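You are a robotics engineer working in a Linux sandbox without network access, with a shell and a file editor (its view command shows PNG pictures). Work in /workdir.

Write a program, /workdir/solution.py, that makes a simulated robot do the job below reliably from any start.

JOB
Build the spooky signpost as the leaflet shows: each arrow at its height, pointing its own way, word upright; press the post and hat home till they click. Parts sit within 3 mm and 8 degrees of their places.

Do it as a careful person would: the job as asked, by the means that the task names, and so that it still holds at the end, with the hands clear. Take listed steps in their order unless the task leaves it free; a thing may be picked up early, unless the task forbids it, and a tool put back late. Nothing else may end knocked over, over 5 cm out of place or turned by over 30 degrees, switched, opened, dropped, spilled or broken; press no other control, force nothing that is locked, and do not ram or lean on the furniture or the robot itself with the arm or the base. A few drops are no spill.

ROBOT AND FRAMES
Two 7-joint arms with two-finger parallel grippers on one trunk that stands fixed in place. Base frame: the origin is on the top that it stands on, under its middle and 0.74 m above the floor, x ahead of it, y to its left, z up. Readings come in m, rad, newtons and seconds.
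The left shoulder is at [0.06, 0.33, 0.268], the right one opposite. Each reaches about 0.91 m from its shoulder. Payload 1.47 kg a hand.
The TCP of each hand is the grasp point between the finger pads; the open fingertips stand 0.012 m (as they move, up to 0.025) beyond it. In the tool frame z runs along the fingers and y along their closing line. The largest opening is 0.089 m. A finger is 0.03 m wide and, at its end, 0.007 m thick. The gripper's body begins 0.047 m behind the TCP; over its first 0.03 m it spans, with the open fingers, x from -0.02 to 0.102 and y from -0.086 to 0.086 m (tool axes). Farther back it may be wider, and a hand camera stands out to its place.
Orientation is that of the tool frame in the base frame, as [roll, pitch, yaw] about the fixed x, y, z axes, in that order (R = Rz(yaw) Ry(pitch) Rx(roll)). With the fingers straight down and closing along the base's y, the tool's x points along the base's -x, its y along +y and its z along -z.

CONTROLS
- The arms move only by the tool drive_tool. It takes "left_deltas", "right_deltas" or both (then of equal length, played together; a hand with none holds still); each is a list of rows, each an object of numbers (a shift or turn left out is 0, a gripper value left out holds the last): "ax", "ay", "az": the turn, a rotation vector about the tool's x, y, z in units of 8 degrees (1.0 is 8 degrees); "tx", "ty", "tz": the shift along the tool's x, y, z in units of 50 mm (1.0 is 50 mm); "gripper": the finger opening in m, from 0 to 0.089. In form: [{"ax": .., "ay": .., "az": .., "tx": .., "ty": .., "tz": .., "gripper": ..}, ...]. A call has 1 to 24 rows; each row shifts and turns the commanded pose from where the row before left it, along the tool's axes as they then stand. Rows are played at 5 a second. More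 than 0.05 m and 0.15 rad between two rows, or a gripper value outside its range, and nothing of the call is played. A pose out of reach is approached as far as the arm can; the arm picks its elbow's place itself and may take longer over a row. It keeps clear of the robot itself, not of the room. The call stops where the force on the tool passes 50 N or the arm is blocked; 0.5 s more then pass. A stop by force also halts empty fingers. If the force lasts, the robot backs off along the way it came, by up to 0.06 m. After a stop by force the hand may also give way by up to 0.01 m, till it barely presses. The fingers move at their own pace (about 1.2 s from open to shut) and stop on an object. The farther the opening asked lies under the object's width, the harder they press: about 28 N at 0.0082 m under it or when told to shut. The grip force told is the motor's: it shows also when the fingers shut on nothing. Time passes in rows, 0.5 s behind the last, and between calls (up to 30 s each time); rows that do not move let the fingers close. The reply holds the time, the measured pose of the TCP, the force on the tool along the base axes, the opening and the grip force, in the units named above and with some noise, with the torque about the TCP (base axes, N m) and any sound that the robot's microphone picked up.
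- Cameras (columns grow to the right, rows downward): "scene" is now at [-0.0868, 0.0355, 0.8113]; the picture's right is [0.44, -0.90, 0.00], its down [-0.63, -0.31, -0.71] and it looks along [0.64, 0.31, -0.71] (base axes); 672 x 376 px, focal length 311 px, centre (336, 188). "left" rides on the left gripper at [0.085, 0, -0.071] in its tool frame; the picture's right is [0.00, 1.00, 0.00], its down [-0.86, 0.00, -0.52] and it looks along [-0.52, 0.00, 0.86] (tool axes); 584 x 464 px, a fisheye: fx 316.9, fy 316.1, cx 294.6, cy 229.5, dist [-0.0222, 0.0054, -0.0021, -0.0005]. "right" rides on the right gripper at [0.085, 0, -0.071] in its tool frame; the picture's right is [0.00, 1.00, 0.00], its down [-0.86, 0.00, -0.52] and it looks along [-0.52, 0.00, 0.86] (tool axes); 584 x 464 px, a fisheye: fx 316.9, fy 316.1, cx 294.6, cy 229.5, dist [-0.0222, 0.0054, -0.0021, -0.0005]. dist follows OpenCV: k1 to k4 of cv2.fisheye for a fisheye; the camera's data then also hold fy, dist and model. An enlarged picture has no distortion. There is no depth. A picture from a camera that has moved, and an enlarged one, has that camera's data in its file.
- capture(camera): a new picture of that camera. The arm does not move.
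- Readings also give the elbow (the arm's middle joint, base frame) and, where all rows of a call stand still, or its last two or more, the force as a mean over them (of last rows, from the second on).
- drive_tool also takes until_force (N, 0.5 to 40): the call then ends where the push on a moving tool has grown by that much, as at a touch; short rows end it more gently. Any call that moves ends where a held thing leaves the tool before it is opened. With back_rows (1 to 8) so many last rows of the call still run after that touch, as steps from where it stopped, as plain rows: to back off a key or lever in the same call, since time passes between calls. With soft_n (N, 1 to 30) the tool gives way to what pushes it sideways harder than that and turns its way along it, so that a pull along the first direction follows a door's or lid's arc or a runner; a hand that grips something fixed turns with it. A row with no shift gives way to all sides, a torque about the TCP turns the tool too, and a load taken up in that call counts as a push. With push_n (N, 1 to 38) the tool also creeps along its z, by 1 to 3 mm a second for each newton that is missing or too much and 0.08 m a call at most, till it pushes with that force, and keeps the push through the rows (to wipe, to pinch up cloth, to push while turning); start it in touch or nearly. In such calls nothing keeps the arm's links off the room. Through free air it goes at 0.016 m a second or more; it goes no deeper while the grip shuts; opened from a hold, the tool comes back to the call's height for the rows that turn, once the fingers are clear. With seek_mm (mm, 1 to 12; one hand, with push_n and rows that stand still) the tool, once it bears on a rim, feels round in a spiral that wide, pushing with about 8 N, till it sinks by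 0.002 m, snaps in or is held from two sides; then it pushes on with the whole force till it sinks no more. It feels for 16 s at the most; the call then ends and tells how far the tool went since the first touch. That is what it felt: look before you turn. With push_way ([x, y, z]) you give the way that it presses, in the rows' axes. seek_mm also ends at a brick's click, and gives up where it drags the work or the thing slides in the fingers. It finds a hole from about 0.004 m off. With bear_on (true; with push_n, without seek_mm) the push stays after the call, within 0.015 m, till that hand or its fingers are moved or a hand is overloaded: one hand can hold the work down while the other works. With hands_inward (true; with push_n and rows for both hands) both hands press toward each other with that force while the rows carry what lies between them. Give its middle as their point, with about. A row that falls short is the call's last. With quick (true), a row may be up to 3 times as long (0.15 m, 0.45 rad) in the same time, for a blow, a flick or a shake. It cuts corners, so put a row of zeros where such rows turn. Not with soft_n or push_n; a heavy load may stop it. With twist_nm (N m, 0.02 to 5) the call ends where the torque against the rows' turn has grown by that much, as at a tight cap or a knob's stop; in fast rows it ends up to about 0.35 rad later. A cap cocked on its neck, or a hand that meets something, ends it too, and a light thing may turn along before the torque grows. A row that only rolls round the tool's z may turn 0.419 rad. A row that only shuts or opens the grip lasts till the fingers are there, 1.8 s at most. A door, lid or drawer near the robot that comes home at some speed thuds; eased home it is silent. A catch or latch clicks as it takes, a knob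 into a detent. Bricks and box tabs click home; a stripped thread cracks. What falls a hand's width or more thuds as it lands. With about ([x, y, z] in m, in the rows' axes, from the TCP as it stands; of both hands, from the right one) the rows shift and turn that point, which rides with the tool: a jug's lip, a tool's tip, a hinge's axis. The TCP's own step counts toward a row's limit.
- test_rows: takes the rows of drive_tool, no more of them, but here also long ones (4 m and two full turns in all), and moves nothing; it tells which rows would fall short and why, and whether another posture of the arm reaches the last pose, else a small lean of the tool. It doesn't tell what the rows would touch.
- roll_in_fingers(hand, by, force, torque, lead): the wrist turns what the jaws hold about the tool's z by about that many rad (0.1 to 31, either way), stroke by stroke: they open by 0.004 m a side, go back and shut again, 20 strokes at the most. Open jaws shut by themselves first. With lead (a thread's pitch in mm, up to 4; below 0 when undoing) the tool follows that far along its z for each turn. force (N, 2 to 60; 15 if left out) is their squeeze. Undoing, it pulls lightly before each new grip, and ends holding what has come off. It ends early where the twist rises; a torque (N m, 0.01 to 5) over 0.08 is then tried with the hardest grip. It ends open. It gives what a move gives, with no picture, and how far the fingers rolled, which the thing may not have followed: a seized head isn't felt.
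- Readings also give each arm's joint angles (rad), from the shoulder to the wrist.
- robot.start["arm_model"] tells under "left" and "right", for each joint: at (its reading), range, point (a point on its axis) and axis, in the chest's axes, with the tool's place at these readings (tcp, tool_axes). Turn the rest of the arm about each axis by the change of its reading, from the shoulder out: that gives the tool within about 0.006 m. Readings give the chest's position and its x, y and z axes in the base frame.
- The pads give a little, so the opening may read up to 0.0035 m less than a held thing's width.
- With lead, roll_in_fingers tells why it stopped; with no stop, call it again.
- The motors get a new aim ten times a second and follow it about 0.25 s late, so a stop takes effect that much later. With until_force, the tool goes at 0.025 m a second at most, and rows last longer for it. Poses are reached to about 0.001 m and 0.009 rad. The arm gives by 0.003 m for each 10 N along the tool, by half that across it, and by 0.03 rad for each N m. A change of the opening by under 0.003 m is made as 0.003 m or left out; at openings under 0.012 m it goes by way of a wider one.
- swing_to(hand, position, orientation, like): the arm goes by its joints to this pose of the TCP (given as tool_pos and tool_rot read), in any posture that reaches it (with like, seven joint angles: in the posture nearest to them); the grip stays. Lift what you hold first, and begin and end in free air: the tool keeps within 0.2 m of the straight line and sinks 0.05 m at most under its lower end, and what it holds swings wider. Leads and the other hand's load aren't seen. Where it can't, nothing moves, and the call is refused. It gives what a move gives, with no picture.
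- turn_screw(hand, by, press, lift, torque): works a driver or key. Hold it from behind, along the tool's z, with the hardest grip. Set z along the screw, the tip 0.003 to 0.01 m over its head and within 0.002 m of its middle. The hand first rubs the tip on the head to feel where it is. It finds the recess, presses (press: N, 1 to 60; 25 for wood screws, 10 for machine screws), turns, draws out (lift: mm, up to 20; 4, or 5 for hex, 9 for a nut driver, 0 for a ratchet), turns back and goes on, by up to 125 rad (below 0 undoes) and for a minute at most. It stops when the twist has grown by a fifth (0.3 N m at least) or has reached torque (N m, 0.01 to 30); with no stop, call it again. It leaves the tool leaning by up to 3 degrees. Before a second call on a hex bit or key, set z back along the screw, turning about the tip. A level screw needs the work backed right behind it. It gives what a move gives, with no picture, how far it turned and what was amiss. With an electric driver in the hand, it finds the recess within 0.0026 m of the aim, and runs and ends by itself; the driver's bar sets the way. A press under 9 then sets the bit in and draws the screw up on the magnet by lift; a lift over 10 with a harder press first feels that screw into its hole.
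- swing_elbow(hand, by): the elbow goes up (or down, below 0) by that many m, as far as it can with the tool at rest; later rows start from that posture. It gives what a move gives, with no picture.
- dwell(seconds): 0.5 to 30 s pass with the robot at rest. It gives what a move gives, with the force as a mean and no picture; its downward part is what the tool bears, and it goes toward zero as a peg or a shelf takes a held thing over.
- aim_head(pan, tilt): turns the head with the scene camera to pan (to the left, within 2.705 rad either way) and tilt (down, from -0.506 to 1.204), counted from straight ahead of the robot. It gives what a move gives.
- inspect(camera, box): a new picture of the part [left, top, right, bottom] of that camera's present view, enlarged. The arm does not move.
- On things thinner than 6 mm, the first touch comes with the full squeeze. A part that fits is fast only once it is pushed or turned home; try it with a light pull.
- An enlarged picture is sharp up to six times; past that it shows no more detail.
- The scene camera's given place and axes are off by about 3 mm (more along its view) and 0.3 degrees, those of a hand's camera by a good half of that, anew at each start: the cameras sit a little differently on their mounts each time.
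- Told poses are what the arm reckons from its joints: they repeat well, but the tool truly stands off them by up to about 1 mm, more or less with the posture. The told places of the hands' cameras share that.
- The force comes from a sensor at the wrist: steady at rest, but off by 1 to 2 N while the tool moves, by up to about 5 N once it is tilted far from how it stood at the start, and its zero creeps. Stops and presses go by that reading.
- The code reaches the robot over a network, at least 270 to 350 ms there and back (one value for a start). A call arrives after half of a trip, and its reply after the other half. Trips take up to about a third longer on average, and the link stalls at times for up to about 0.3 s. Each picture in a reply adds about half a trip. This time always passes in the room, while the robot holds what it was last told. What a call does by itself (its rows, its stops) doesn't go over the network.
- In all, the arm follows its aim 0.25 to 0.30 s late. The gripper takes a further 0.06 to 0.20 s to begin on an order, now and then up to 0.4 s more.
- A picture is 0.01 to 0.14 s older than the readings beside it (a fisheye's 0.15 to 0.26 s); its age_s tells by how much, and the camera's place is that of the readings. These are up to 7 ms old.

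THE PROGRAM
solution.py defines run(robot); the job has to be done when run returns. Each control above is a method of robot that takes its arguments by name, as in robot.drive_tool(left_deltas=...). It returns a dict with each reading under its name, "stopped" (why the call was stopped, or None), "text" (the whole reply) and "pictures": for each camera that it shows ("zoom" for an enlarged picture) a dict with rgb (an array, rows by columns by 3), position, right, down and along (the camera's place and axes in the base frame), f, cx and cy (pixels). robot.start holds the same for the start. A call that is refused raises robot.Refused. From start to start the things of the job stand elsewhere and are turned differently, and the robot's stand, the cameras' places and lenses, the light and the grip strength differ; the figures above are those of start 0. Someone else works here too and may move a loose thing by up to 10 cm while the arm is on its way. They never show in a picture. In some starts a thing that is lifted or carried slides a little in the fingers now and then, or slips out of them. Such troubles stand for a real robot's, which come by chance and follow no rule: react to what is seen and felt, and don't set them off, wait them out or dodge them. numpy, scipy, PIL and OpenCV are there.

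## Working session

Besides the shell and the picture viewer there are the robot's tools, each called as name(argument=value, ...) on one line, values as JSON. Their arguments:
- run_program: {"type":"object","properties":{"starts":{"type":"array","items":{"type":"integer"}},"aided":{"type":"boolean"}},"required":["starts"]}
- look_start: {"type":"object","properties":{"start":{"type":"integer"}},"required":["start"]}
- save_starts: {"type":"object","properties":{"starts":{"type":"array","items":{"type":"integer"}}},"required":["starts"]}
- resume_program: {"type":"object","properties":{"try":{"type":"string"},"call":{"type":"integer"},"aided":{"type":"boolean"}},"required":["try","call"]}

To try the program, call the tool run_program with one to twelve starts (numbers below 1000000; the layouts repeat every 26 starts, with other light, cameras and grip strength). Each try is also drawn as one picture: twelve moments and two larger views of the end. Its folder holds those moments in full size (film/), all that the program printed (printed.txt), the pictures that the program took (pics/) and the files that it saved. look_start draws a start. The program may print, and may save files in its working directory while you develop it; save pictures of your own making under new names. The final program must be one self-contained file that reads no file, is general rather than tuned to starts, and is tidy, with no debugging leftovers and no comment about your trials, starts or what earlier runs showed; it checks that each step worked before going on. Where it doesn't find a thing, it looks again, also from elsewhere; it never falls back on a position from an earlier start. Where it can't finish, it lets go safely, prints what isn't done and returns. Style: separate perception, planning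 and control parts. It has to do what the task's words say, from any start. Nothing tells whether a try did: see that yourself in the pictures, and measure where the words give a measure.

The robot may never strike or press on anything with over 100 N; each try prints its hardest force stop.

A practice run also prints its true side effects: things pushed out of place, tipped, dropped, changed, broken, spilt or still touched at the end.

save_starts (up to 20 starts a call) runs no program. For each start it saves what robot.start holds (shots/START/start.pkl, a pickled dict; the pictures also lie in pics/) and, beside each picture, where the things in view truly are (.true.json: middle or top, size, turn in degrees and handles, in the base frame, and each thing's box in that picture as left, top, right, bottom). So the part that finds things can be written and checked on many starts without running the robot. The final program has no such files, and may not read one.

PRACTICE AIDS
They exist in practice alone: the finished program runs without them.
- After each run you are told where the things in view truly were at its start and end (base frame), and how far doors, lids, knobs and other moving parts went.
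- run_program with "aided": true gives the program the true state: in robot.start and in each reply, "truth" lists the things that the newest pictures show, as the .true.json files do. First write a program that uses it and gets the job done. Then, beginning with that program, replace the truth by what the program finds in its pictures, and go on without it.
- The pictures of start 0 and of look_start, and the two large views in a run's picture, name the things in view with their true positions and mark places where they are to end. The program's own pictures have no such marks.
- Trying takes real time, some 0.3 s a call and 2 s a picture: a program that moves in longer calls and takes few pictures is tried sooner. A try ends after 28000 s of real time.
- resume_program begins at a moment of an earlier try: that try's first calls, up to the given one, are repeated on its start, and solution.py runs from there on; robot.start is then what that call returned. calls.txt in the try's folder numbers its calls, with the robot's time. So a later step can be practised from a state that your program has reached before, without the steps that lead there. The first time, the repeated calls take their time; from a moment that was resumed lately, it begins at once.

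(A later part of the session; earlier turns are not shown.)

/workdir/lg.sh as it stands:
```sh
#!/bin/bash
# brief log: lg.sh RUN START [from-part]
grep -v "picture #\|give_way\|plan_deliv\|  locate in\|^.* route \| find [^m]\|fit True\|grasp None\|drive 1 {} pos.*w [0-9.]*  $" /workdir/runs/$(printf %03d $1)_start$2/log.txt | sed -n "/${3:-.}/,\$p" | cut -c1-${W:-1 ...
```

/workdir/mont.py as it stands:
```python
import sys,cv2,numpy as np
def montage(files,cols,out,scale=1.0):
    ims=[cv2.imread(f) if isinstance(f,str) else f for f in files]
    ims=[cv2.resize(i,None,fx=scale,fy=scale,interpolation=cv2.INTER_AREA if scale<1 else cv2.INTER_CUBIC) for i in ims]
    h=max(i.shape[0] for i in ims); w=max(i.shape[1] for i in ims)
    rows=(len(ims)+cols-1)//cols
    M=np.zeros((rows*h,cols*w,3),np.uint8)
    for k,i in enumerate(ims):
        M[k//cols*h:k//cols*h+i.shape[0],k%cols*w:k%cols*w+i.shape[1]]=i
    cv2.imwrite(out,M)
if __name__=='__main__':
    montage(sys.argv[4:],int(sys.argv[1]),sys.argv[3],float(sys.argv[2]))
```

```bash
cd /workdir && cat src/70_control.py dev_log.py
```

```text
# ========================================================================================= control

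def tool_pose(reading, side):
    return pose(reading[side + '_tool_pos'], Rotation.from_euler('xyz', reading[side + '_tool_rot']).as_rotvec())


def camera_pose(shot):
    return frame(shot['position'], shot['right'], shot['along'])


def lens_of(shot):
    return {key: shot[key] for key in ('f', 'fy', 'cx', 'cy', 'dist') if key in shot}


def rows_along(start, path):
    """The rows of drive_tool that lead through these poses."""
    rows = []
    for a, b in zip([start, *path], path):
        values = np.r_[apply(inverse(a), b[:3, 3]) / 0.05, turn_between(a, b) / (8 * DEG)]
        rows.append(dict(zip(('tx', 'ty', 'tz', 'ax', 'ay', 'az'), values.tolist())))
    return rows


class Hand:
    """One arm with its gripper and its camera.

    tool        where the middle between the fingers is; it lies off the TCP as told by finger_error
    aim         the pose that the arm is told to hold
    clicked     whether a catch has been heard to take
    """

    def __init__(self, robot, side):
        self.robot, self.side = robot, side
        self.clicked, self.finger_error = False, np.eye(4)
        self.take(robot.start)
        self.aim, self.force_zero = self.tool, np.zeros(3)
        shot = robot.start['pictures'][side]
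        self.told_mount = inverse(self.tool) @ camera_pose(shot)
        self.mount_error = np.eye(4)
        self.size = np.array(shot['rgb'].shape[1::-1])
        self.lens = lens_of(shot)

    def take(self, reading):
        self.reading = reading
        self.tool = tool_pose(reading, self.side) @ self.finger_error
        self.opening = float(np.clip(reading[self.side + '_grip_width'], 0, WIDE_OPEN))
        self.listen(reading)

    def listen(self, reading):
        for sound in re.findall('snap|click|pop', str(reading.get('heard'))):
            self.clicked = sound != 'pop'

    def told(self, tool):
        """A pose as the robot would tell it."""
        return tool @ inverse(self.finger_error)

    def correct_fingers(self, offset):
        correction = pose(Y * offset)
        self.finger_error, self.tool, self.aim = self.finger_error @ correction, self.tool @ correction, self.aim @ correction

    @property
    def height(self):
        return self.tool[2, 3]

    def drive(self, rows, **options):
        """Plays rows and tells whether they ran to their end."""
        for first in range(0, len(rows), 24):
            self.take(self.robot.drive_tool(**{self.side + '_deltas': rows[first:first + 24]}, **options))
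            stopped = self.reading['stopped']
            if stopped or 'push_n' in options:
                self.aim = self.tool
            if stopped and 'left the tool' in stopped:
                raise Slipped('it slipped out of the fingers')
            if stopped:
                return False
        return True

    def travel(self, path, pause=0, **options):
        """Leads the aim through a path; tells whether it got to the end."""
        rows, self.aim = rows_along(self.told(self.aim), [*map(self.told, path)]) + [{}] * pause, path[-1]
        return self.drive(rows, **options)

    def follow(self, path):
        """Moves through free air and comes to rest."""
        if not self.travel(sweep(self.aim, path[0]) + path[1:], pause=1):
            raise Trouble(f"the hand was stopped ({self.reading['stopped']})")
        if distance(self.tool, path[-1]) > 10 * MM:
            self.aim = self.tool
            raise Trouble('the hand did not get there')
        self.aim = halfway(self.aim, self.tool)

    def move(self, goal, step=0.02):
        self.follow(sweep(self.aim, goal, step))

    def settle(self, goal):
        """Moves to a pose nearby and takes out what is left of the way."""
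        for _ in range(3):
            self.move(goal)
            if distance(self.tool, goal) < 0.5 * MM:
                return

    def tuck_elbow(self):
        """Keeps the upper arm rolled so that the elbow leans away from the wall as it goes back; needs free air."""
        angles = np.array(self.reading[self.side + '_joint angles'])
        if not 0 < angles[2] < 0.55:
            like = angles + (0.35 - angles[2]) * np.array([-1, 0, 1, 0, 0, 0, 0])
            turn = Rotation.from_matrix(self.aim[:3, :3]).as_euler('xyz')
            with contextlib.suppress(self.robot.Refused):
                self.take(self.robot.swing_to(hand=self.side, position=self.told(self.aim)[:3, 3].tolist(),
                                              orientation=turn.tolist(), like=like.tolist()))

    def feel(self, shift, step, force=5.0):
        """Shifts the tool in steps till it meets something; tells whether it went all the way."""
        return self.travel(sweep(self.aim, shifted(self.aim, shift), step), until_force=force)

    def force(self):
        """The force on the tool at rest, counted from the last tare."""
        self.drive([{}] * 3)
        return np.array(self.reading[self.side + '_force']) - self.force_zero

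    def tare(self):
        self.force_zero = self.force_zero + self.force()

    def give_way(self):
        """Yields to what pushes the tool sideways; gives the force that it felt."""
        force = self.force()
        sideways = np.linalg.norm(force[:2])
        if sideways > 1:
            self.travel([shifted(self.aim, unit(force * (1, 1, 0)) * min(0.22 * sideways, 1.5) * MM)])
        return force

    def ease_down(self, height, stride, limit=7.0):
        """Lowers the tool to a height stride by stride, giving way sideways; tells whether it got there."""
        force, stalls = np.zeros(3), 0
        while self.height > height + 0.8 * MM and not self.clicked:
            before = self.height
            self.feel(-Z * min(stride, before - height), max(stride / 5, 1.2 * MM), max(2.0, limit - max(force[2], 0)))
            force = self.give_way()
            if before - self.height < 0.7 * MM:
                stalls += 1 if np.linalg.norm(force[:2]) > 1 else 2
            if stalls > 3:
                return False
        return True

    def seek(self):
        """Feels round on a rim till the held part sinks in."""
        self.drive([{}] * 6, push_n=10, seek_mm=4, push_way=(-self.tool[2, :3]).tolist())

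    def press(self):
        """Presses down harder and harder till there is a click or the force is as high as it may be."""
        force = np.zeros(3)
        for _ in range(30):
            if self.clicked or force[2] > 44 or not self.travel([shifted(self.aim, -Z * (2.5 if force[2] < 32 else 1) * MM)]):
                break
            force = self.give_way()
        self.travel(sweep(self.aim, self.tool, 5 * MM))

    def set_opening(self, opening):
        self.drive([{'gripper': float(np.clip(opening, 0, WIDE_OPEN))}])

    def picture(self, reply, name):
        shot = reply['pictures'][name]
        self.listen(reply)
        self.tool = camera_pose(shot) @ inverse(self.told_mount) @ self.finger_error
        return Picture(np.asarray(shot['rgb']), camera_pose(shot) @ self.mount_error, lens_of(shot), self.tool, self.opening)

    def capture(self):
        return self.picture(self.robot.capture(camera=self.side), self.side)

    def zoom(self, points, border=0.0):
        """An enlarged picture of these points, with a border in metres."""
        view = Picture(None, self.told(self.tool) @ self.told_mount @ self.mount_error, self.lens)
        pixels = view.project(points)
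        low, high = pixels.min(0), pixels.max(0)
        half = (high - low).max() / 2 + border * self.lens['f'] / np.linalg.norm(np.mean(points, 0) - view.eye)
        half = np.clip(half, 49, 170)
        middle = np.clip((low + high) / 2, half, self.size - half)
        box = [int(value) for value in (*(middle - half), *(middle + half))]
        return self.picture(self.robot.inspect(camera=self.side, box=box), 'zoom')


# ---- development hooks (not part of the final program)
import pickle as _pk, time as _time, traceback as _tb, os as _os
np.set_printoptions(precision=1, suppress=True, linewidth=200)
_S = dict(call=0, pic=0, t=0.0, truth={}, job=None)
_log = open('log.txt', 'w')
def _say(*a):
    print('%6.1f c%d' % (_S['t'], _S['call']), *a, file=_log, flush=True)
def _show(T, ref=None):
    A = T if ref is None else inverse(ref) @ T
    return '%s ypr%s' % (A[:3, 3] * 1000, Rotation.from_matrix(A[:3, :3]).as_euler('ZYX', degrees=True))
class _Robot:
    def __init__(s, r): s._r = r; s.start = r.start; s.Refused = r.Refused
    def __getattr__(s, name):
        f = getattr(s._r, name)
        def g(**k):
            r = f(**k); _S['call'] += 1; _S['t'] = r.get('time', _S['t']) or _S['t']
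            if r.get('truth'): _S['truth'] = r['truth']
            if name == 'drive_tool':
                o = {a: b for a, b in k.items() if 'deltas' not in a}; rows = k.get('left_deltas') or k.get('right_deltas')
                if 'push_n' in o or r['stopped'] or r.get('heard') or 0 <= rows[0].get('gripper', 1) < 0.02:
                    _say('  drive', len(rows), {a: (np.round(b, 2).tolist()) for a, b in o.items()}, 'pos', np.array(r['left_tool_pos']) * 1000, 'F', np.array(r['left_force']), 'w %.1f' % (r['left_grip_width'] * 1000), 'STOP ' + r['stopped'].split(': ', 1)[-1][:50] if r['stopped'] else '', 'HEARD %s' % r['heard'] if r.get('heard') else '')
                    if 'push_n' in o: _say('    ', [l for l in r['text'].split('\n') if not l.startswith(('left_', 'right_', 'chest', 'head', 'time'))][:4])
            if name in ('drive_tool', 'swing_to') and _S['job'] and _S['job'].scene.board is not None:
                q = np.array(r['left_joint angles']); e = np.array(r['left_elbow']); b = _S['job'].scene.board
                side = np.array([-math.sin(-q[0] - q[2]), math.cos(-q[0] - q[2]), 0]); v = apply(inverse(b), e + 0.09 * side)[1] + 0.05
                _S['v'] = max(_S.get('v', 0), v)
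                if v > 0.52 or abs(q[6]) > 3: _say('  ', name, 'q', np.round(q, 2).tolist(), 'wall v %.3f' % v, r['stopped'] or '', 'off', (tool_pose(r, 'left') - _S['job'].hand.aim)[:3, 3] * 1000)
            return r
        return g
def _wrap(owner, name, after=None, before=None):
    f = getattr(owner, name) if owner else globals()[name]
    def g(*a, **k):
        if before: before(*a, **k)
        t = _time.process_time()
        try: r = f(*a, **k)
        except Exception as e:
            _say(name, 'raised', repr(e)); raise
        if after: _say(name, after(r, *a, **k), '(%.1fs)' % (_time.process_time() - t))
        return r
    if owner: setattr(owner, name, g)
    else: globals()[name] = g
def _keep(r, hand, *shot):
    _S['pic'] += 1; r.number = _S['pic']; j = _S['job']
    if j is not None:
        sc = j.scene; _os.makedirs('pk', exist_ok=True)
        _pk.dump(dict(jpg=cv2.imencode('.jpg', r.rgb[:, :, ::-1], [1, 97, cv2.IMWRITE_JPEG_SAMPLING_FACTOR, cv2.IMWRITE_JPEG_SAMPLING_FACTOR_444])[1], camera=r.camera, lens=r.lens, tool=r.tool, opening=r.opening, board=sc.board, base=sc.base,
                      parts=[(p.pose, p.done) for p in sc.parts], grip=None if sc.held is None else (sc.grip.tool, sc.grip.width), held=None if sc.held is None else sc.parts.index(sc.held), truth=_S['truth'], call=_S['call']), open('pk/%03d.pkl' % _S['pic'], 'wb'))
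    return '#%d' % _S['pic']
_NAMES = {id(ARROW): 'arrow sign', id(RING): 'spacer ring', id(HAT): 'witch hat', id(PUMPKIN): 'ghost pumpkin', id(POST): 'square post', id(BASE): 'signpost base'}
def _err(shape, place):
    c = apply(place, shape.middle); t = [t for t in _S['truth'] if t['name'] == _NAMES.get(id(shape))]
    if not t: return ''
    t = min(t, key=lambda t: np.linalg.norm(c - t['centre']))
    return 'ERR%s tilt %.1f/%.1f' % ((c - t['centre']) * 1000, angle(place[:3, 2], Z) / DEG, t.get('tilt', -1))
def _fit(r, *a, **k):
    shape = next((s for s in a if isinstance(s, Shape)), None) or next((p.shape for p in a if isinstance(p, Part)), None)
    if isinstance(shape, Group): return 'group %.2f shift%s turn %.2f' % (r.score, (apply(r.pose, shape.middle) - shape.middle) * 1000, turn_between(np.eye(4), r.pose)[2] / DEG)
    return '%.2f %s %s' % (r.score, _show(r.pose), _err(shape, r.pose) if shape else '')
_wrap(Hand, 'picture', _keep)
_wrap(None, 'find_board', _fit)
_wrap(None, 'calibrate', lambda r, *a: 'mount %s base %.2f %s' % (_show(r[0]), r[1].score, _err(BASE, r[1].pose)))
_wrap(None, 'locate_loose', _fit)
_wrap(None, 'locate_held', lambda r, p, s, e, *o: '%.2f change %s %s' % (r.score, _show(r.pose, e), _err(s, p.tool @ r.pose)))
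_wrap(None, 'choose_pick', lambda r, sc, p, *a, **k: 'w%.0f open %.0f tilt %.0f cost %.1f inpart %s' % (r.grip.width * 1000, r.opening * 1000, tilt(r.tool) / DEG, r.grip.cost, _show(r.grip.tool)))
_wrap(None, 'plan_delivery', lambda r, sc, **k: 'final %s slide %.0f tilt %.0f' % (r.target.final, r.slide * 1000, tilt(r.part @ sc.grip.tool) / DEG))
_wrap(Survey, 'find', lambda r, s, kind, col, *a: col + ' ' + ' '.join('%.2f%s' % (f.score, apply(f.pose, kind.shape.middle) * 1000) for f in r))
_wrap(Scout, 'look_at_mouth', lambda r, s, p: '%s post %s' % (r, _err(POST, s.scene.post.pose) if p.on_post else _err(BASE, s.scene.base)))
_wrap(Scout, 'look_again', lambda r, s, p, e: '%s %s' % (_show(p.pose), _err(p.shape, p.pose)))
_wrap(Scout, 'look_at_seat', lambda r, s, p: 'None' if r is None else _show(r, s.scene.goal(p)) + _err(p.shape, r))
_wrap(Job, 'complete', before=lambda s, p: _say('=====', p.name))
_wrap(Job, 'lower', lambda r, s, pl: '%s at %s slide %.0f' % (r, (s.hand.tool - pl.part @ s.scene.grip.tool)[:3, 3] * 1000, pl.slide * 1000), lambda s, pl: _S.update(goal=pl.part @ s.scene.grip.tool))
_wrap(None, 'word_lead', lambda r, *a: '%.2f' % r)
_wrap(None, 'finger_offset', lambda r, *a: '%.2f' % (r * 1000))
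_wrap(Space, 'route', lambda r, s, a, b, o: 'n %d load %d top %.0f rises at %.0f from end' % (len(r), len(s.load), max(t[2, 3] for t in r) * 1000, next((np.linalg.norm((t - b)[:2, 3]) * 1000 for t in r if t[2, 3] > a[2, 3] + 0.04), -1)))
_wrap(Hand, 'give_way', lambda r, h: 'at %s F %s' % ((h.tool - _S.get('goal', h.tool))[:3, 3] * 1000, r))
for _n in ('grasp', 'fit', 'check'): _wrap(Job, _n, lambda r, *a: r)
_locate = locate
def locate(picture, shape, *a, **k):
    r = _locate(picture, shape, *a, **k)
    if _tb.extract_stack()[-2].name.startswith(('look', 'note')): _say('  locate in', _tb.extract_stack()[-2].name, _fit(r, shape))
    return r
def run(robot):
    job = Job(_Robot(robot)); _S['job'] = job
    try: job.build()
    except Exception:
        _say(_tb.format_exc()); print('CRASH', _tb.format_exc()[-300:])
    _say('end; cpu %.0f, wall v %.3f' % (_time.process_time(), _S.get('v', 0)))
```

```bash
cd /workdir && W=170 ./lg.sh 20 57 | head -110
```

```text
  10.3 c4 find_board 0.80 [534.6 420.1  -0. ] ypr[44.2  0.   0. ]  (3.0s)
  22.1 c14 find moss 0.89[536.5 421.6  20.4] (0.3s)
  48.6 c24 calibrate mount [ 1.  -0.7  0.7] ypr[-0.  -0.   0.1] base 0.80 ERR[ 0.8 -1.3 -0.6] tilt 0.2/0.0 (0.4s)
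  51.6 c26 finger_offset -0.80 (0.0s)
  54.1 c27 ===== post
  58.9 c30 locate_loose 0.92 [398.8 390.2   5.9] ypr[44.6  0.1 -0.1] ERR[ 0.8 -0.6 -0.1] tilt 0.1/0.0 (0.1s)
  58.9 c30 choose_pick w12 open 28 tilt 0 cost 0.0 inpart [  0.    0.  166.6] ypr[180.   0. 180.] (0.7s)
  73.1 c37 look_again [399.2 390.    6. ] ypr[44.  -0.1 -0.6] ERR[ 0.4 -0.4  0. ] tilt 0.7/0.0 (0.3s)
  73.1 c37 choose_pick w12 open 28 tilt 1 cost 0.0 inpart [  0.    0.  166.6] ypr[180.   0. 180.] (0.2s)
  91.1 c48 locate_held 0.59 change [ 0.4 -0.5 -0. ] ypr[ 0.1 -0.1 -0.2] ERR[ 1.6 -1.8  0.6] tilt 0.7/0.0 (0.9s)
  96.3 c51 locate_held 0.89 change [2.  0.1 0. ] ypr[ 0.1 -0.6  0. ] ERR[ 1.2 -1.6 -0.1] tilt 0.7/1.0 (0.3s)
  96.3 c52 look_at_mouth True post ERR[ 1.1 -1.  -0.6] tilt 0.0/0.0 (0.1s)
 123.2 c71 locate_held 0.93 change [ 1.6  0.1 -0. ] ypr[ 0.1 -0.5  0. ] ERR[ 0.3 -1.   0.1] tilt 0.5/1.0 (0.3s)
 178.7 c115   drive 1 {} pos [538.5 418.6 145.1] F [-3.6  1.4 16.5] w 12.0  HEARD snap
 182.7 c118 lower True at [  1.9  -0.2 -35.4] slide 0 (0.5s)
 190.7 c124 look_at_seat [-0.  -0.1 -0.1] ypr[-0.5 -0.1 -0.3]ERR[ 0.4 -0.2 -0.1] tilt 0.3/0.0 (0.4s)
 190.7 c124 check True (0.4s)
 190.7 c124 ===== pumpkin
 195.9 c127 locate_loose 0.97 [663.9 436.8   6.1] ypr[ 5.2 -0.1  0.4] ERR[ 0.9 -1.3 -0.6] tilt 0.4/0.0 (0.3s)
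 195.9 c127 choose_pick w27 open 43 tilt 0 cost 0.6 inpart [10.  0. 28.] ypr[180.   0. 180.] (0.7s)
 199.8 c129 look_again [663.8 436.9   6. ] ypr[ 5.5 -0.1  0.1] ERR[ 0.8 -1.1 -0.6] tilt 0.1/0.0 (0.3s)
 199.8 c129 choose_pick w27 open 43 tilt 0 cost 0.6 inpart [10.  0. 28.] ypr[180.   0. 180.] (0.5s)
 215.0 c137 grasp raised Trouble('the fingers did not get hold of it')
 218.5 c140 locate_loose 0.09 [654.  432.6   6. ] ypr[ 4.8 -0.  -0. ] ERR[53.  64.6 -0.6] tilt 0.0/0.0 (2.8s)
 239.2 c151 locate_loose 0.98 [601.3 366.9   6.1] ypr[49.7 -0.2  0.2] ERR[ 0.4 -1.1 -0.6] tilt 0.3/0.0 (0.3s)
 239.2 c151 choose_pick w27 open 43 tilt 10 cost 0.7 inpart [-9.6  0.  28.7] ypr[180.  10. 180.] (1.6s)
 243.3 c153 look_again [601.4 366.9   6. ] ypr[49.3 -0.1  0.1] ERR[ 0.4 -1.2 -0.6] tilt 0.2/0.0 (0.3s)
 243.3 c153 choose_pick w27 open 43 tilt 10 cost 0.7 inpart [-9.6  0.  28.7] ypr[180.  10. 180.] (1.0s)
 262.8 c165 locate_held 0.90 change [ 1.  -0.1  0.4] ypr[ 0.  -0.1  0. ] ERR[ 0.2 -1.3 -0.3] tilt 0.6/0.0 (0.3s)
 274.7 c170 locate_held 0.92 change [-0.2  0.1  1.2] ypr[ 0.3 -0.6 -0. ] ERR[ 1.  -1.2  0.5] tilt 0.7/0.0 (0.3s)
 274.7 c171 look_at_mouth True post ERR[ 0.8 -1.5 -0.6] tilt 0.0/0.0 (0.1s)
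 287.8 c179   drive 4 {'until_force': 6.0} pos [592.9 426.6  62. ] F [-0.3 -0.2  0.5] w 26.8 STOP the force on the tool changed by as much as was as 
 291.3 c181   drive 4 {'until_force': 6.9} pos [593.2 427.2  61.8] F [-0.3 -0.1  0.3] w 26.8 STOP the force on the tool changed by as much as was as 
 294.7 c183   drive 4 {'until_force': 6.6} pos [592.5 426.8  61.5] F [-0.1 -0.2  0.1] w 26.8 STOP the force on the tool changed by as much as was as 
 306.9 c185   drive 6 {'push_n': 10, 'seek_mm': 4, 'push_way': [0.16, 0.0, 0.99]} pos [584.5 434.9  55.1] F [-2.3 -8.6  9.7] w 26.5  
 306.9 c185      ["left joints allow a turn about the tool's z of: [3.491, -3.84]", 'the left tool went since the first touch: [-0.0082, 0.006, -0.0045]']
 308.0 c187 locate_held 0.87 change [ 1.5 -0.4  1. ] ypr[ 0.1 -1.4 -2.4] ERR[ 0.9 -1.3  0.5] tilt 2.6/2.0 (0.5s)
 311.2 c188 lower False at [-9.5 11.2 16.6] slide 0 (0.5s)
 324.6 c193 locate_held 0.89 change [ 0.  0. -0.] ypr[ 0.  0. -0.] ERR[ 0.3 -1.1  0.1] tilt 15.0/16.0 (0.3s)
 352.6 c212 lower True at [ 1.4 -1.   0.9] slide 0 (0.0s)
 354.5 c213 fit False (4.2s)
 359.8 c217 locate_loose 0.98 [538.5 262.6   6.5] ypr[-145.9   -0.2   -0.1] ERR[ 0.6 -0.4 -0.1] tilt 0.2/0.0 (0.7s)
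 359.8 c217 choose_pick w27 open 43 tilt 0 cost 0.6 inpart [10.  0. 28.] ypr[180.   0. 180.] (0.5s)
 363.0 c219 look_again [538.3 262.4   6.4] ypr[-146.5    0.1   -0.2] ERR[ 0.3 -0.7 -0.2] tilt 0.2/0.0 (0.3s)
 363.0 c219 choose_pick w27 open 43 tilt 0 cost 0.6 inpart [10.  0. 28.] ypr[180.   0. 180.] (0.5s)
 381.5 c230 locate_held 0.93 change [ 0.4 -0.1  0.1] ypr[ 0. -0. -0.] ERR[ 0.9 -1.2  0.2] tilt 0.3/0.0 (0.3s)
 397.5 c236 locate_held 0.93 change [-0.1 -0.   0.1] ypr[0. 0. 0.] ERR[-0.3 -0.9  0.7] tilt 0.1/0.0 (0.3s)
 397.5 c237 look_at_mouth False post ERR[ 9.8 -9.5 -0.6] tilt 0.0/0.0 (0.1s)
 420.9 c247 locate_held 0.94 change [-0.1  0.   0.1] ypr[0. 0. 0.] ERR[ 0.1 -1.   0.4] tilt 0.2/0.0 (0.3s)
 420.9 c248 look_at_mouth True post ERR[ 0.4 -1.5 -0.6] tilt 0.0/0.0 (0.1s)
 439.2 c261 locate_held 0.92 change [-0.  -0.   0.1] ypr[ 0.  -0.2  0. ] ERR[ 0.5 -0.8 -0.2] tilt 0.1/0.0 (0.3s)
 439.2 c261 lower True at [ 0.  -0.1  0.5] slide 0 (0.4s)
 450.7 c267 look_at_seat [-0.   0.2  0.3] ypr[ 0.2 -0.7  0.1]ERR[ 0.5 -0.1 -0.4] tilt 0.7/0.0 (0.5s)
 450.7 c267 check True (0.5s)
 450.7 c267 ===== green arrow
 456.3 c270 locate_loose 0.96 [414.6 244.5   6. ] ypr[64.  -0.3  0.2] ERR[ 0.5 -1.1  0.2] tilt 0.4/0.0 (0.2s)
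 456.3 c270 word_lead 0.23 (0.0s)
 456.3 c270 choose_pick w5 open 21 tilt 0 cost 1.3 inpart [46.   0.  26.1] ypr[180.   0. 180.] (3.3s)
 462.5 c272 look_again [414.6 244.4   6. ] ypr[64.  -0.3  0.1] ERR[ 0.5 -1.2  0.2] tilt 0.3/0.0 (0.3s)
 462.5 c272 choose_pick w5 open 21 tilt 0 cost 1.3 inpart [46.   0.  26.1] ypr[180.   0. 180.] (0.2s)
 480.1 c283 locate_held 0.92 change [ 0.9 -0.2  0.1] ypr[ 0.2 -0.1 -0.1] ERR[-0.1 -0.8 -0.3] tilt 0.4/0.0 (0.3s)
 492.6 c288 locate_held 0.87 change [ 0.  0. -0.] ypr[-0.   0.   0.1] ERR[ 0.8 -0.5 -0.6] tilt 0.6/1.0 (0.3s)
 492.6 c289 look_at_mouth True post ERR[ 0.3 -0.6 -0.1] tilt 0.3/0.0 (0.1s)
 527.2 c312 locate_held 0.76 change [-0.   0.   0.2] ypr[ 0.   0.3 -0.1] ERR[ 0.8 -0.4 -0. ] tilt 0.4/1.0 (0.2s)
 527.2 c312 lower True at [ 1.1 -0.6 19.1] slide 20 (0.3s)
 537.3 c318 look_at_seat [-0.   0.7 -0.3] ypr[-1.4  0.3 -0.1]ERR[ 0.5 -1.1 -0.6] tilt 0.5/1.0 (0.4s)
 537.3 c318 check True (0.4s)
 537.3 c318 ===== first ring
 544.9 c322 locate_loose 0.98 [689.1 281.5   3.7] ypr[-0.3 13.2 12.8] ERR[ 0.2 -0.6 -0.5] tilt 18.3/18.0 (0.7s)
 544.9 c322 choose_pick w27 open 43 tilt 2 cost 0.7 inpart [ 4.8  0.  26.9] ypr[180.  20. 180.] (0.8s)
 550.5 c324 look_again [688.9 281.4   3.4] ypr[-0.4 12.9 12.3] ERR[ 0.  -0.7 -0.8] tilt 17.8/18.0 (0.3s)
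 550.5 c324 choose_pick w27 open 43 tilt 2 cost 0.7 inpart [ 4.8  0.  26.9] ypr[180.  20. 180.] (0.5s)
 572.5 c338 locate_held 0.82 change [-0.3 -0.1  0. ] ypr[-0.  -0.2  0. ] ERR[ 1.  -1.6 -0.4] tilt 17.6/18.0 (0.3s)
 587.9 c345 locate_held 0.97 change [-0.3 -0.   0.1] ypr[-0.  -0.   0.1] ERR[ 0.1 -0.9 -0.3] tilt 0.3/1.0 (0.3s)
 587.9 c346 look_at_mouth True post ERR[ 1.  -1.3 -0.1] tilt 0.3/0.0 (0.2s)
 620.6 c368 locate_held 0.91 change [-0.2  0.   0.1] ypr[-0. -0.  0.] ERR[ 0.8 -1.6  0.4] tilt 0.3/1.0 (0.3s)
 620.6 c368 lower True at [-0.3 -1.3 35.5] slide 35 (0.4s)
 633.1 c375 look_at_seat [0.1 0.3 0.6] ypr[-0.  -2.1  0. ]ERR[ 0.4 -1.3  0.5] tilt 2.2/2.0 (0.5s)
 633.1 c375 check True (0.5s)
 633.1 c375 ===== purple arrow
 641.0 c379 locate_loose 0.94 [713.2 508.1   6.1] ypr[-50.1   0.1   0.6] ERR[ 1. -1. -0.] tilt 0.6/0.0 (0.1s)
 641.0 c379 word_lead 0.41 (0.0s)
 641.0 c379 choose_pick w24 open 40 tilt 1 cost 0.4 inpart [ 0.   0.  26.3] ypr[180.   0. 180.] (0.1s)
 654.0 c385 look_again [713.3 508.2   5.9] ypr[-50.2  -0.1   0.3] ERR[ 1.  -0.9 -0.1] tilt 0.3/0.0 (0.3s)
 654.0 c385 choose_pick w24 open 40 tilt 0 cost 0.4 inpart [ 0.   0.  26.3] ypr[180.   0. 180.] (0.1s)
 671.1 c396 locate_held 0.86 change [-0.4 -0.  -0.1] ypr[ 0.1 -0.2 -0.2] ERR[ 0.6 -0.5 -0.6] tilt 0.4/0.0 (0.3s)
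 679.4 c400 locate_held 0.88 change [-0.  -0.1 -0. ] ypr[ 0.1  0.  -0.1] ERR[ 0.7 -1.4  0.2] tilt 0.0/0.0 (0.3s)
 679.4 c401 look_at_mouth True post ERR[ 1.3 -0.8 -0.1] tilt 0.3/0.0 (0.2s)
 695.7 c411   drive 4 {'until_force': 6.7} pos [530.1 428.1 213. ] F [-0.8  0.6  0.1] w 23.9 STOP the force on the tool changed by as much as was as 
 713.4 c424 locate_held 0.78 change [-0.2  0.1  0.3] ypr[-0.1  0.5 -0.1] ERR[ 0.9 -1.1  0.4] tilt 0.2/0.0 (0.2s)
 713.4 c424 lower True at [ 0.6  0.5 30.5] slide 30 (0.3s)
 725.5 c432 look_at_seat [ 0.4 -0.6 -0.4] ypr[ 1.3  1.8 -1. ]ERR[ 0.7 -1.5 -0.5] tilt 1.8/2.0 (0.4s)
 725.5 c432 check True (0.4s)
 725.5 c432 ===== second ring
 734.2 c436 locate_loose 0.99 [502.6 181.    6. ] ypr[0.  0.3 0. ] ERR[ 0.6 -1.  -0. ] tilt 0.3/0.0 (0.2s)
 734.2 c436 choose_pick w27 open 43 tilt 0 cost 0.9 inpart [ 0.   0.  26.1] ypr[180.   0. 180.] (0.4s)
 739.8 c439 look_again [502.6 181.    5.9] ypr[ 0.   0.2 -0.3] ERR[ 0.6 -1.  -0.1] tilt 0.3/0.0 (0.4s)
 739.8 c439 choose_pick w27 open 43 tilt 0 cost 0.9 inpart [ 0.   0.  26.1] ypr[180.   0. 180.] (0.4s)
 755.3 c448 locate_held 0.95 change [-0.4 -0.   0.1] ypr[ 0.  -0.2 -0. ] ERR[ 1.  -1.4 -0.7] tilt 0.7/0.0 (0.3s)
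 764.1 c452 locate_held 0.90 change [-0.1  0.   0.1] ypr[0. 0. 0.] ERR[ 0.7 -0.6 -0.5] tilt 0.2/0.0 (0.3s)
 764.1 c453 look_at_mouth True post ERR[ 0.2 -0.8 -0.1] tilt 0.3/0.0 (0.2s)
 792.9 c472 locate_held 0.89 change [-0.1  0.   0.1] ypr[0.  0.1 0. ] ERR[ 0.7 -0.5 -0.2] tilt 0.2/0.0 (0.2s)
 792.9 c472 lower True at [0.6 0.2 9.9] slide 10 (0.3s)
 805.0 c480 look_at_seat [ 0.5 -0.7  0.4] ypr[0.  0.8 2.4]ERR[ 0.5 -0.6  0.3] tilt 2.2/2.0 (0.5s)
 805.0 c480 check True (0.5s)
 805.0 c480 ===== orange arrow
 814.8 c485 locate_loose 0.94 [531.1 144.2   6. ] ypr[38.8 -0.   0.6] ERR[ 0.6 -0.6 -0. ] tilt 0.6/0.0 (0.2s)
 814.8 c485 word_lead 0.30 (0.0s)
 814.8 c485 choose_pick w24 open 40 tilt 1 cost 0.4 inpart [ 0.   0.  26.3] ypr[  0.   0. 180.] (0.1s)
 817.9 c487 look_again [530.8 144.2   5.7] ypr[38.8 -0.1  0.6] ERR[ 0.3 -0.6 -0.3] tilt 0.6/0.0 (0.3s)
```

```bash
cd /workdir && sed -n '/^ 262.8/,/^ 354.5/p' runs/020_start57/log.txt | cut -c1-220; cat off.py
```

```text
 262.8 c165 picture #34 (0.0s)
 262.8 c165 locate_held 0.90 change [ 1.  -0.1  0.4] ypr[ 0.  -0.1  0. ] ERR[ 0.2 -1.3 -0.3] tilt 0.6/0.0 (0.3s)
 262.8 c165 plan_delivery final True slide 0 tilt 10 (0.1s)
 262.8 c165 route n 29 load 1 top 305 rises at 88 from end (0.5s)
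 274.7 c170 picture #35 (0.0s)
 274.7 c170 locate_held 0.92 change [-0.2  0.1  1.2] ypr[ 0.3 -0.6 -0. ] ERR[ 1.  -1.2  0.5] tilt 0.7/0.0 (0.3s)
 274.7 c171 picture #36 (0.0s)
 274.7 c171   locate in look_at_mouth group 0.95 shift[ 0.3 -0.6 -0. ] turn -0.04
 274.7 c171 look_at_mouth True post ERR[ 0.8 -1.5 -0.6] tilt 0.0/0.0 (0.1s)
 285.8 c178 give_way at [ 0.2 -1.   7.9] F [ 0.1 -0.2  1. ] (0.0s)
 287.8 c179   drive 4 {'until_force': 6.0} pos [592.9 426.6  62. ] F [-0.3 -0.2  0.5] w 26.8 STOP the force on the tool changed by as much as was as 
 289.2 c180 give_way at [ 0.5 -0.1  7. ] F [0.  0.  0.1] (0.0s)
 291.3 c181   drive 4 {'until_force': 6.9} pos [593.2 427.2  61.8] F [-0.3 -0.1  0.3] w 26.8 STOP the force on the tool changed by as much as was as 
 292.7 c182 give_way at [ 0.3 -0.8  7.1] F [-0.1 -0.1  0.4] (0.0s)
 294.7 c183   drive 4 {'until_force': 6.6} pos [592.5 426.8  61.5] F [-0.1 -0.2  0.1] w 26.8 STOP the force on the tool changed by as much as was as 
 296.2 c184 give_way at [ 0.2 -0.1  6.6] F [ 0.  -0.1  0.1] (0.0s)
 306.9 c185   drive 6 {'push_n': 10, 'seek_mm': 4, 'push_way': [0.16, 0.0, 0.99]} pos [584.5 434.9  55.1] F [-2.3 -8.6  9.7] w 26.5  
 306.9 c185      ["left joints allow a turn about the tool's z of: [3.491, -3.84]", 'the left tool went since the first touch: [-0.0082, 0.006, -0.0045]']
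 308.0 c187 picture #37 (0.0s)
 308.0 c187 locate_held 0.87 change [ 1.5 -0.4  1. ] ypr[ 0.1 -1.4 -2.4] ERR[ 0.9 -1.3  0.5] tilt 2.6/2.0 (0.5s)
 311.2 c188 lower False at [-9.5 11.2 16.6] slide 0 (0.5s)
 311.2 c188 plan_delivery final False slide 0 tilt 7 (1.4s)
 311.2 c188 route n 36 load 1 top 331 rises at 183 from end (0.4s)
 324.6 c193 picture #38 (0.0s)
 324.6 c193 locate_held 0.89 change [ 0.  0. -0.] ypr[ 0.  0. -0.] ERR[ 0.3 -1.1  0.1] tilt 15.0/16.0 (0.3s)
 335.3 c200 give_way at [ 0.3  0.2 15.5] F [-0.1 -0.4  0.2] (0.0s)
 338.5 c202 give_way at [ 0.5 -0.  11.6] F [ 0.  -0.4  0.2] (0.0s)
 341.7 c204 give_way at [ 0.6 -0.8  7.5] F [ 0.1 -0.1  0.3] (0.0s)
 344.8 c206 give_way at [ 0.9 -1.2  3.3] F [ 0.2 -0.4  0. ] (0.0s)
 347.4 c208 give_way at [ 1.2 -1.   1. ] F [0.4 0.1 2.6] (0.0s)
 350.0 c210 give_way at [ 1.4 -1.   0.9] F [-0.6  0.4  4.7] (0.0s)
 352.6 c212 give_way at [ 1.4 -1.   0.9] F [-0.5  0.2  4.7] (0.0s)
 352.6 c212 lower True at [ 1.4 -1.   0.9] slide 0 (0.0s)
 354.5 c213 fit False (4.2s)
from sol import *
import sol, json, cam as C
from mont import montage
np.set_printoptions(precision=2,suppress=True,linewidth=160)
def loadpic(png,fix=np.eye(4),hand=None):
    d=C.load(png);cam=frame(d['position'],d['right'],d['along'])
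    return Picture(d['rgb'],cam@fix,{k:d[k] for k in('f','fy','cx','cy','dist') if k in d},*(hand or ()))
def draw(pic,things,gamma=0.7,others=()):
    im=(255*(pic.rgb[:,:,::-1]/255.)**gamma).astype(np.uint8).copy()
    for sh,pl in things:
        _,px,_=outline(pic,sh,pl,others,most=400)
        for p in px: cv2.circle(im,(int(round(p[0]*16)),int(round(p[1]*16))),12,(0,0,255),-1,cv2.LINE_AA,4)
    return im
def show(T,ref=np.eye(4)):
    A=inverse(ref)@T
    return '%s ypr %s'%(A[:3,3]*1000,Rotation.from_matrix(A[:3,:3]).as_euler('ZYX',degrees=True))
import pickle,glob
def data(n):
    d=pickle.load(open(sorted(glob.glob(f'runs/*_start{n}/data.pkl'))[-1],'rb'))
    for k in('first','fingers'): d[k]=Picture(*d[k])
    for k in('tiles','cal'): d[k]=[Picture(*p) for p in d[k]]
    b=[t for t in d['truth'] if t['name']=='signpost base'][0];d['board']=pose((*b['centre'][:2],0),Z*b['yaw']*DEG)
    return d
def bgr(p): return np.ascontiguousarray((p.rgb if hasattr(p,'rgb') else p)[:,:,::-1])
def pk(run,n):
    f=glob.glob((f'runs/{run:03d}_*' if isinstance(run,int) else 'runs/%03d_start%d'%run)+f'/pk/{n:03d}.pkl')[0];d=pickle.load(open(f,'rb'))
    p=Picture(np.ascontiguousarray(cv2.imdecode(d['jpg'],1)[:,:,::-1]),d['camera'],d['lens'],d['tool'],d['opening'])
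    sc=Scene();sc.board,sc.base=d['board'],d['base']
    for q,(pose_,done) in zip(sc.parts,d['parts']):q.pose,q.done=pose_,done
    if d.get('held') is not None: sc.held,sc.grip=sc.parts[d['held']],Grip(*d['grip'])
    p.scene,p.grip,p.truth,p.call=sc,d['grip'],d['truth'],d['call'];return p
def sheet(run,ns,cols=4,scale=.7,gamma=.7,out='v/a.png'):
    ims=[]
    for n in ns:
        im=draw(pk(run,n),[],gamma);im=cv2.resize(im,(600,600));cv2.putText(im,'#%d'%n,(5,25),0,.9,(0,0,255),2);ims.append(im)
    montage(ims,cols,out,scale)
```

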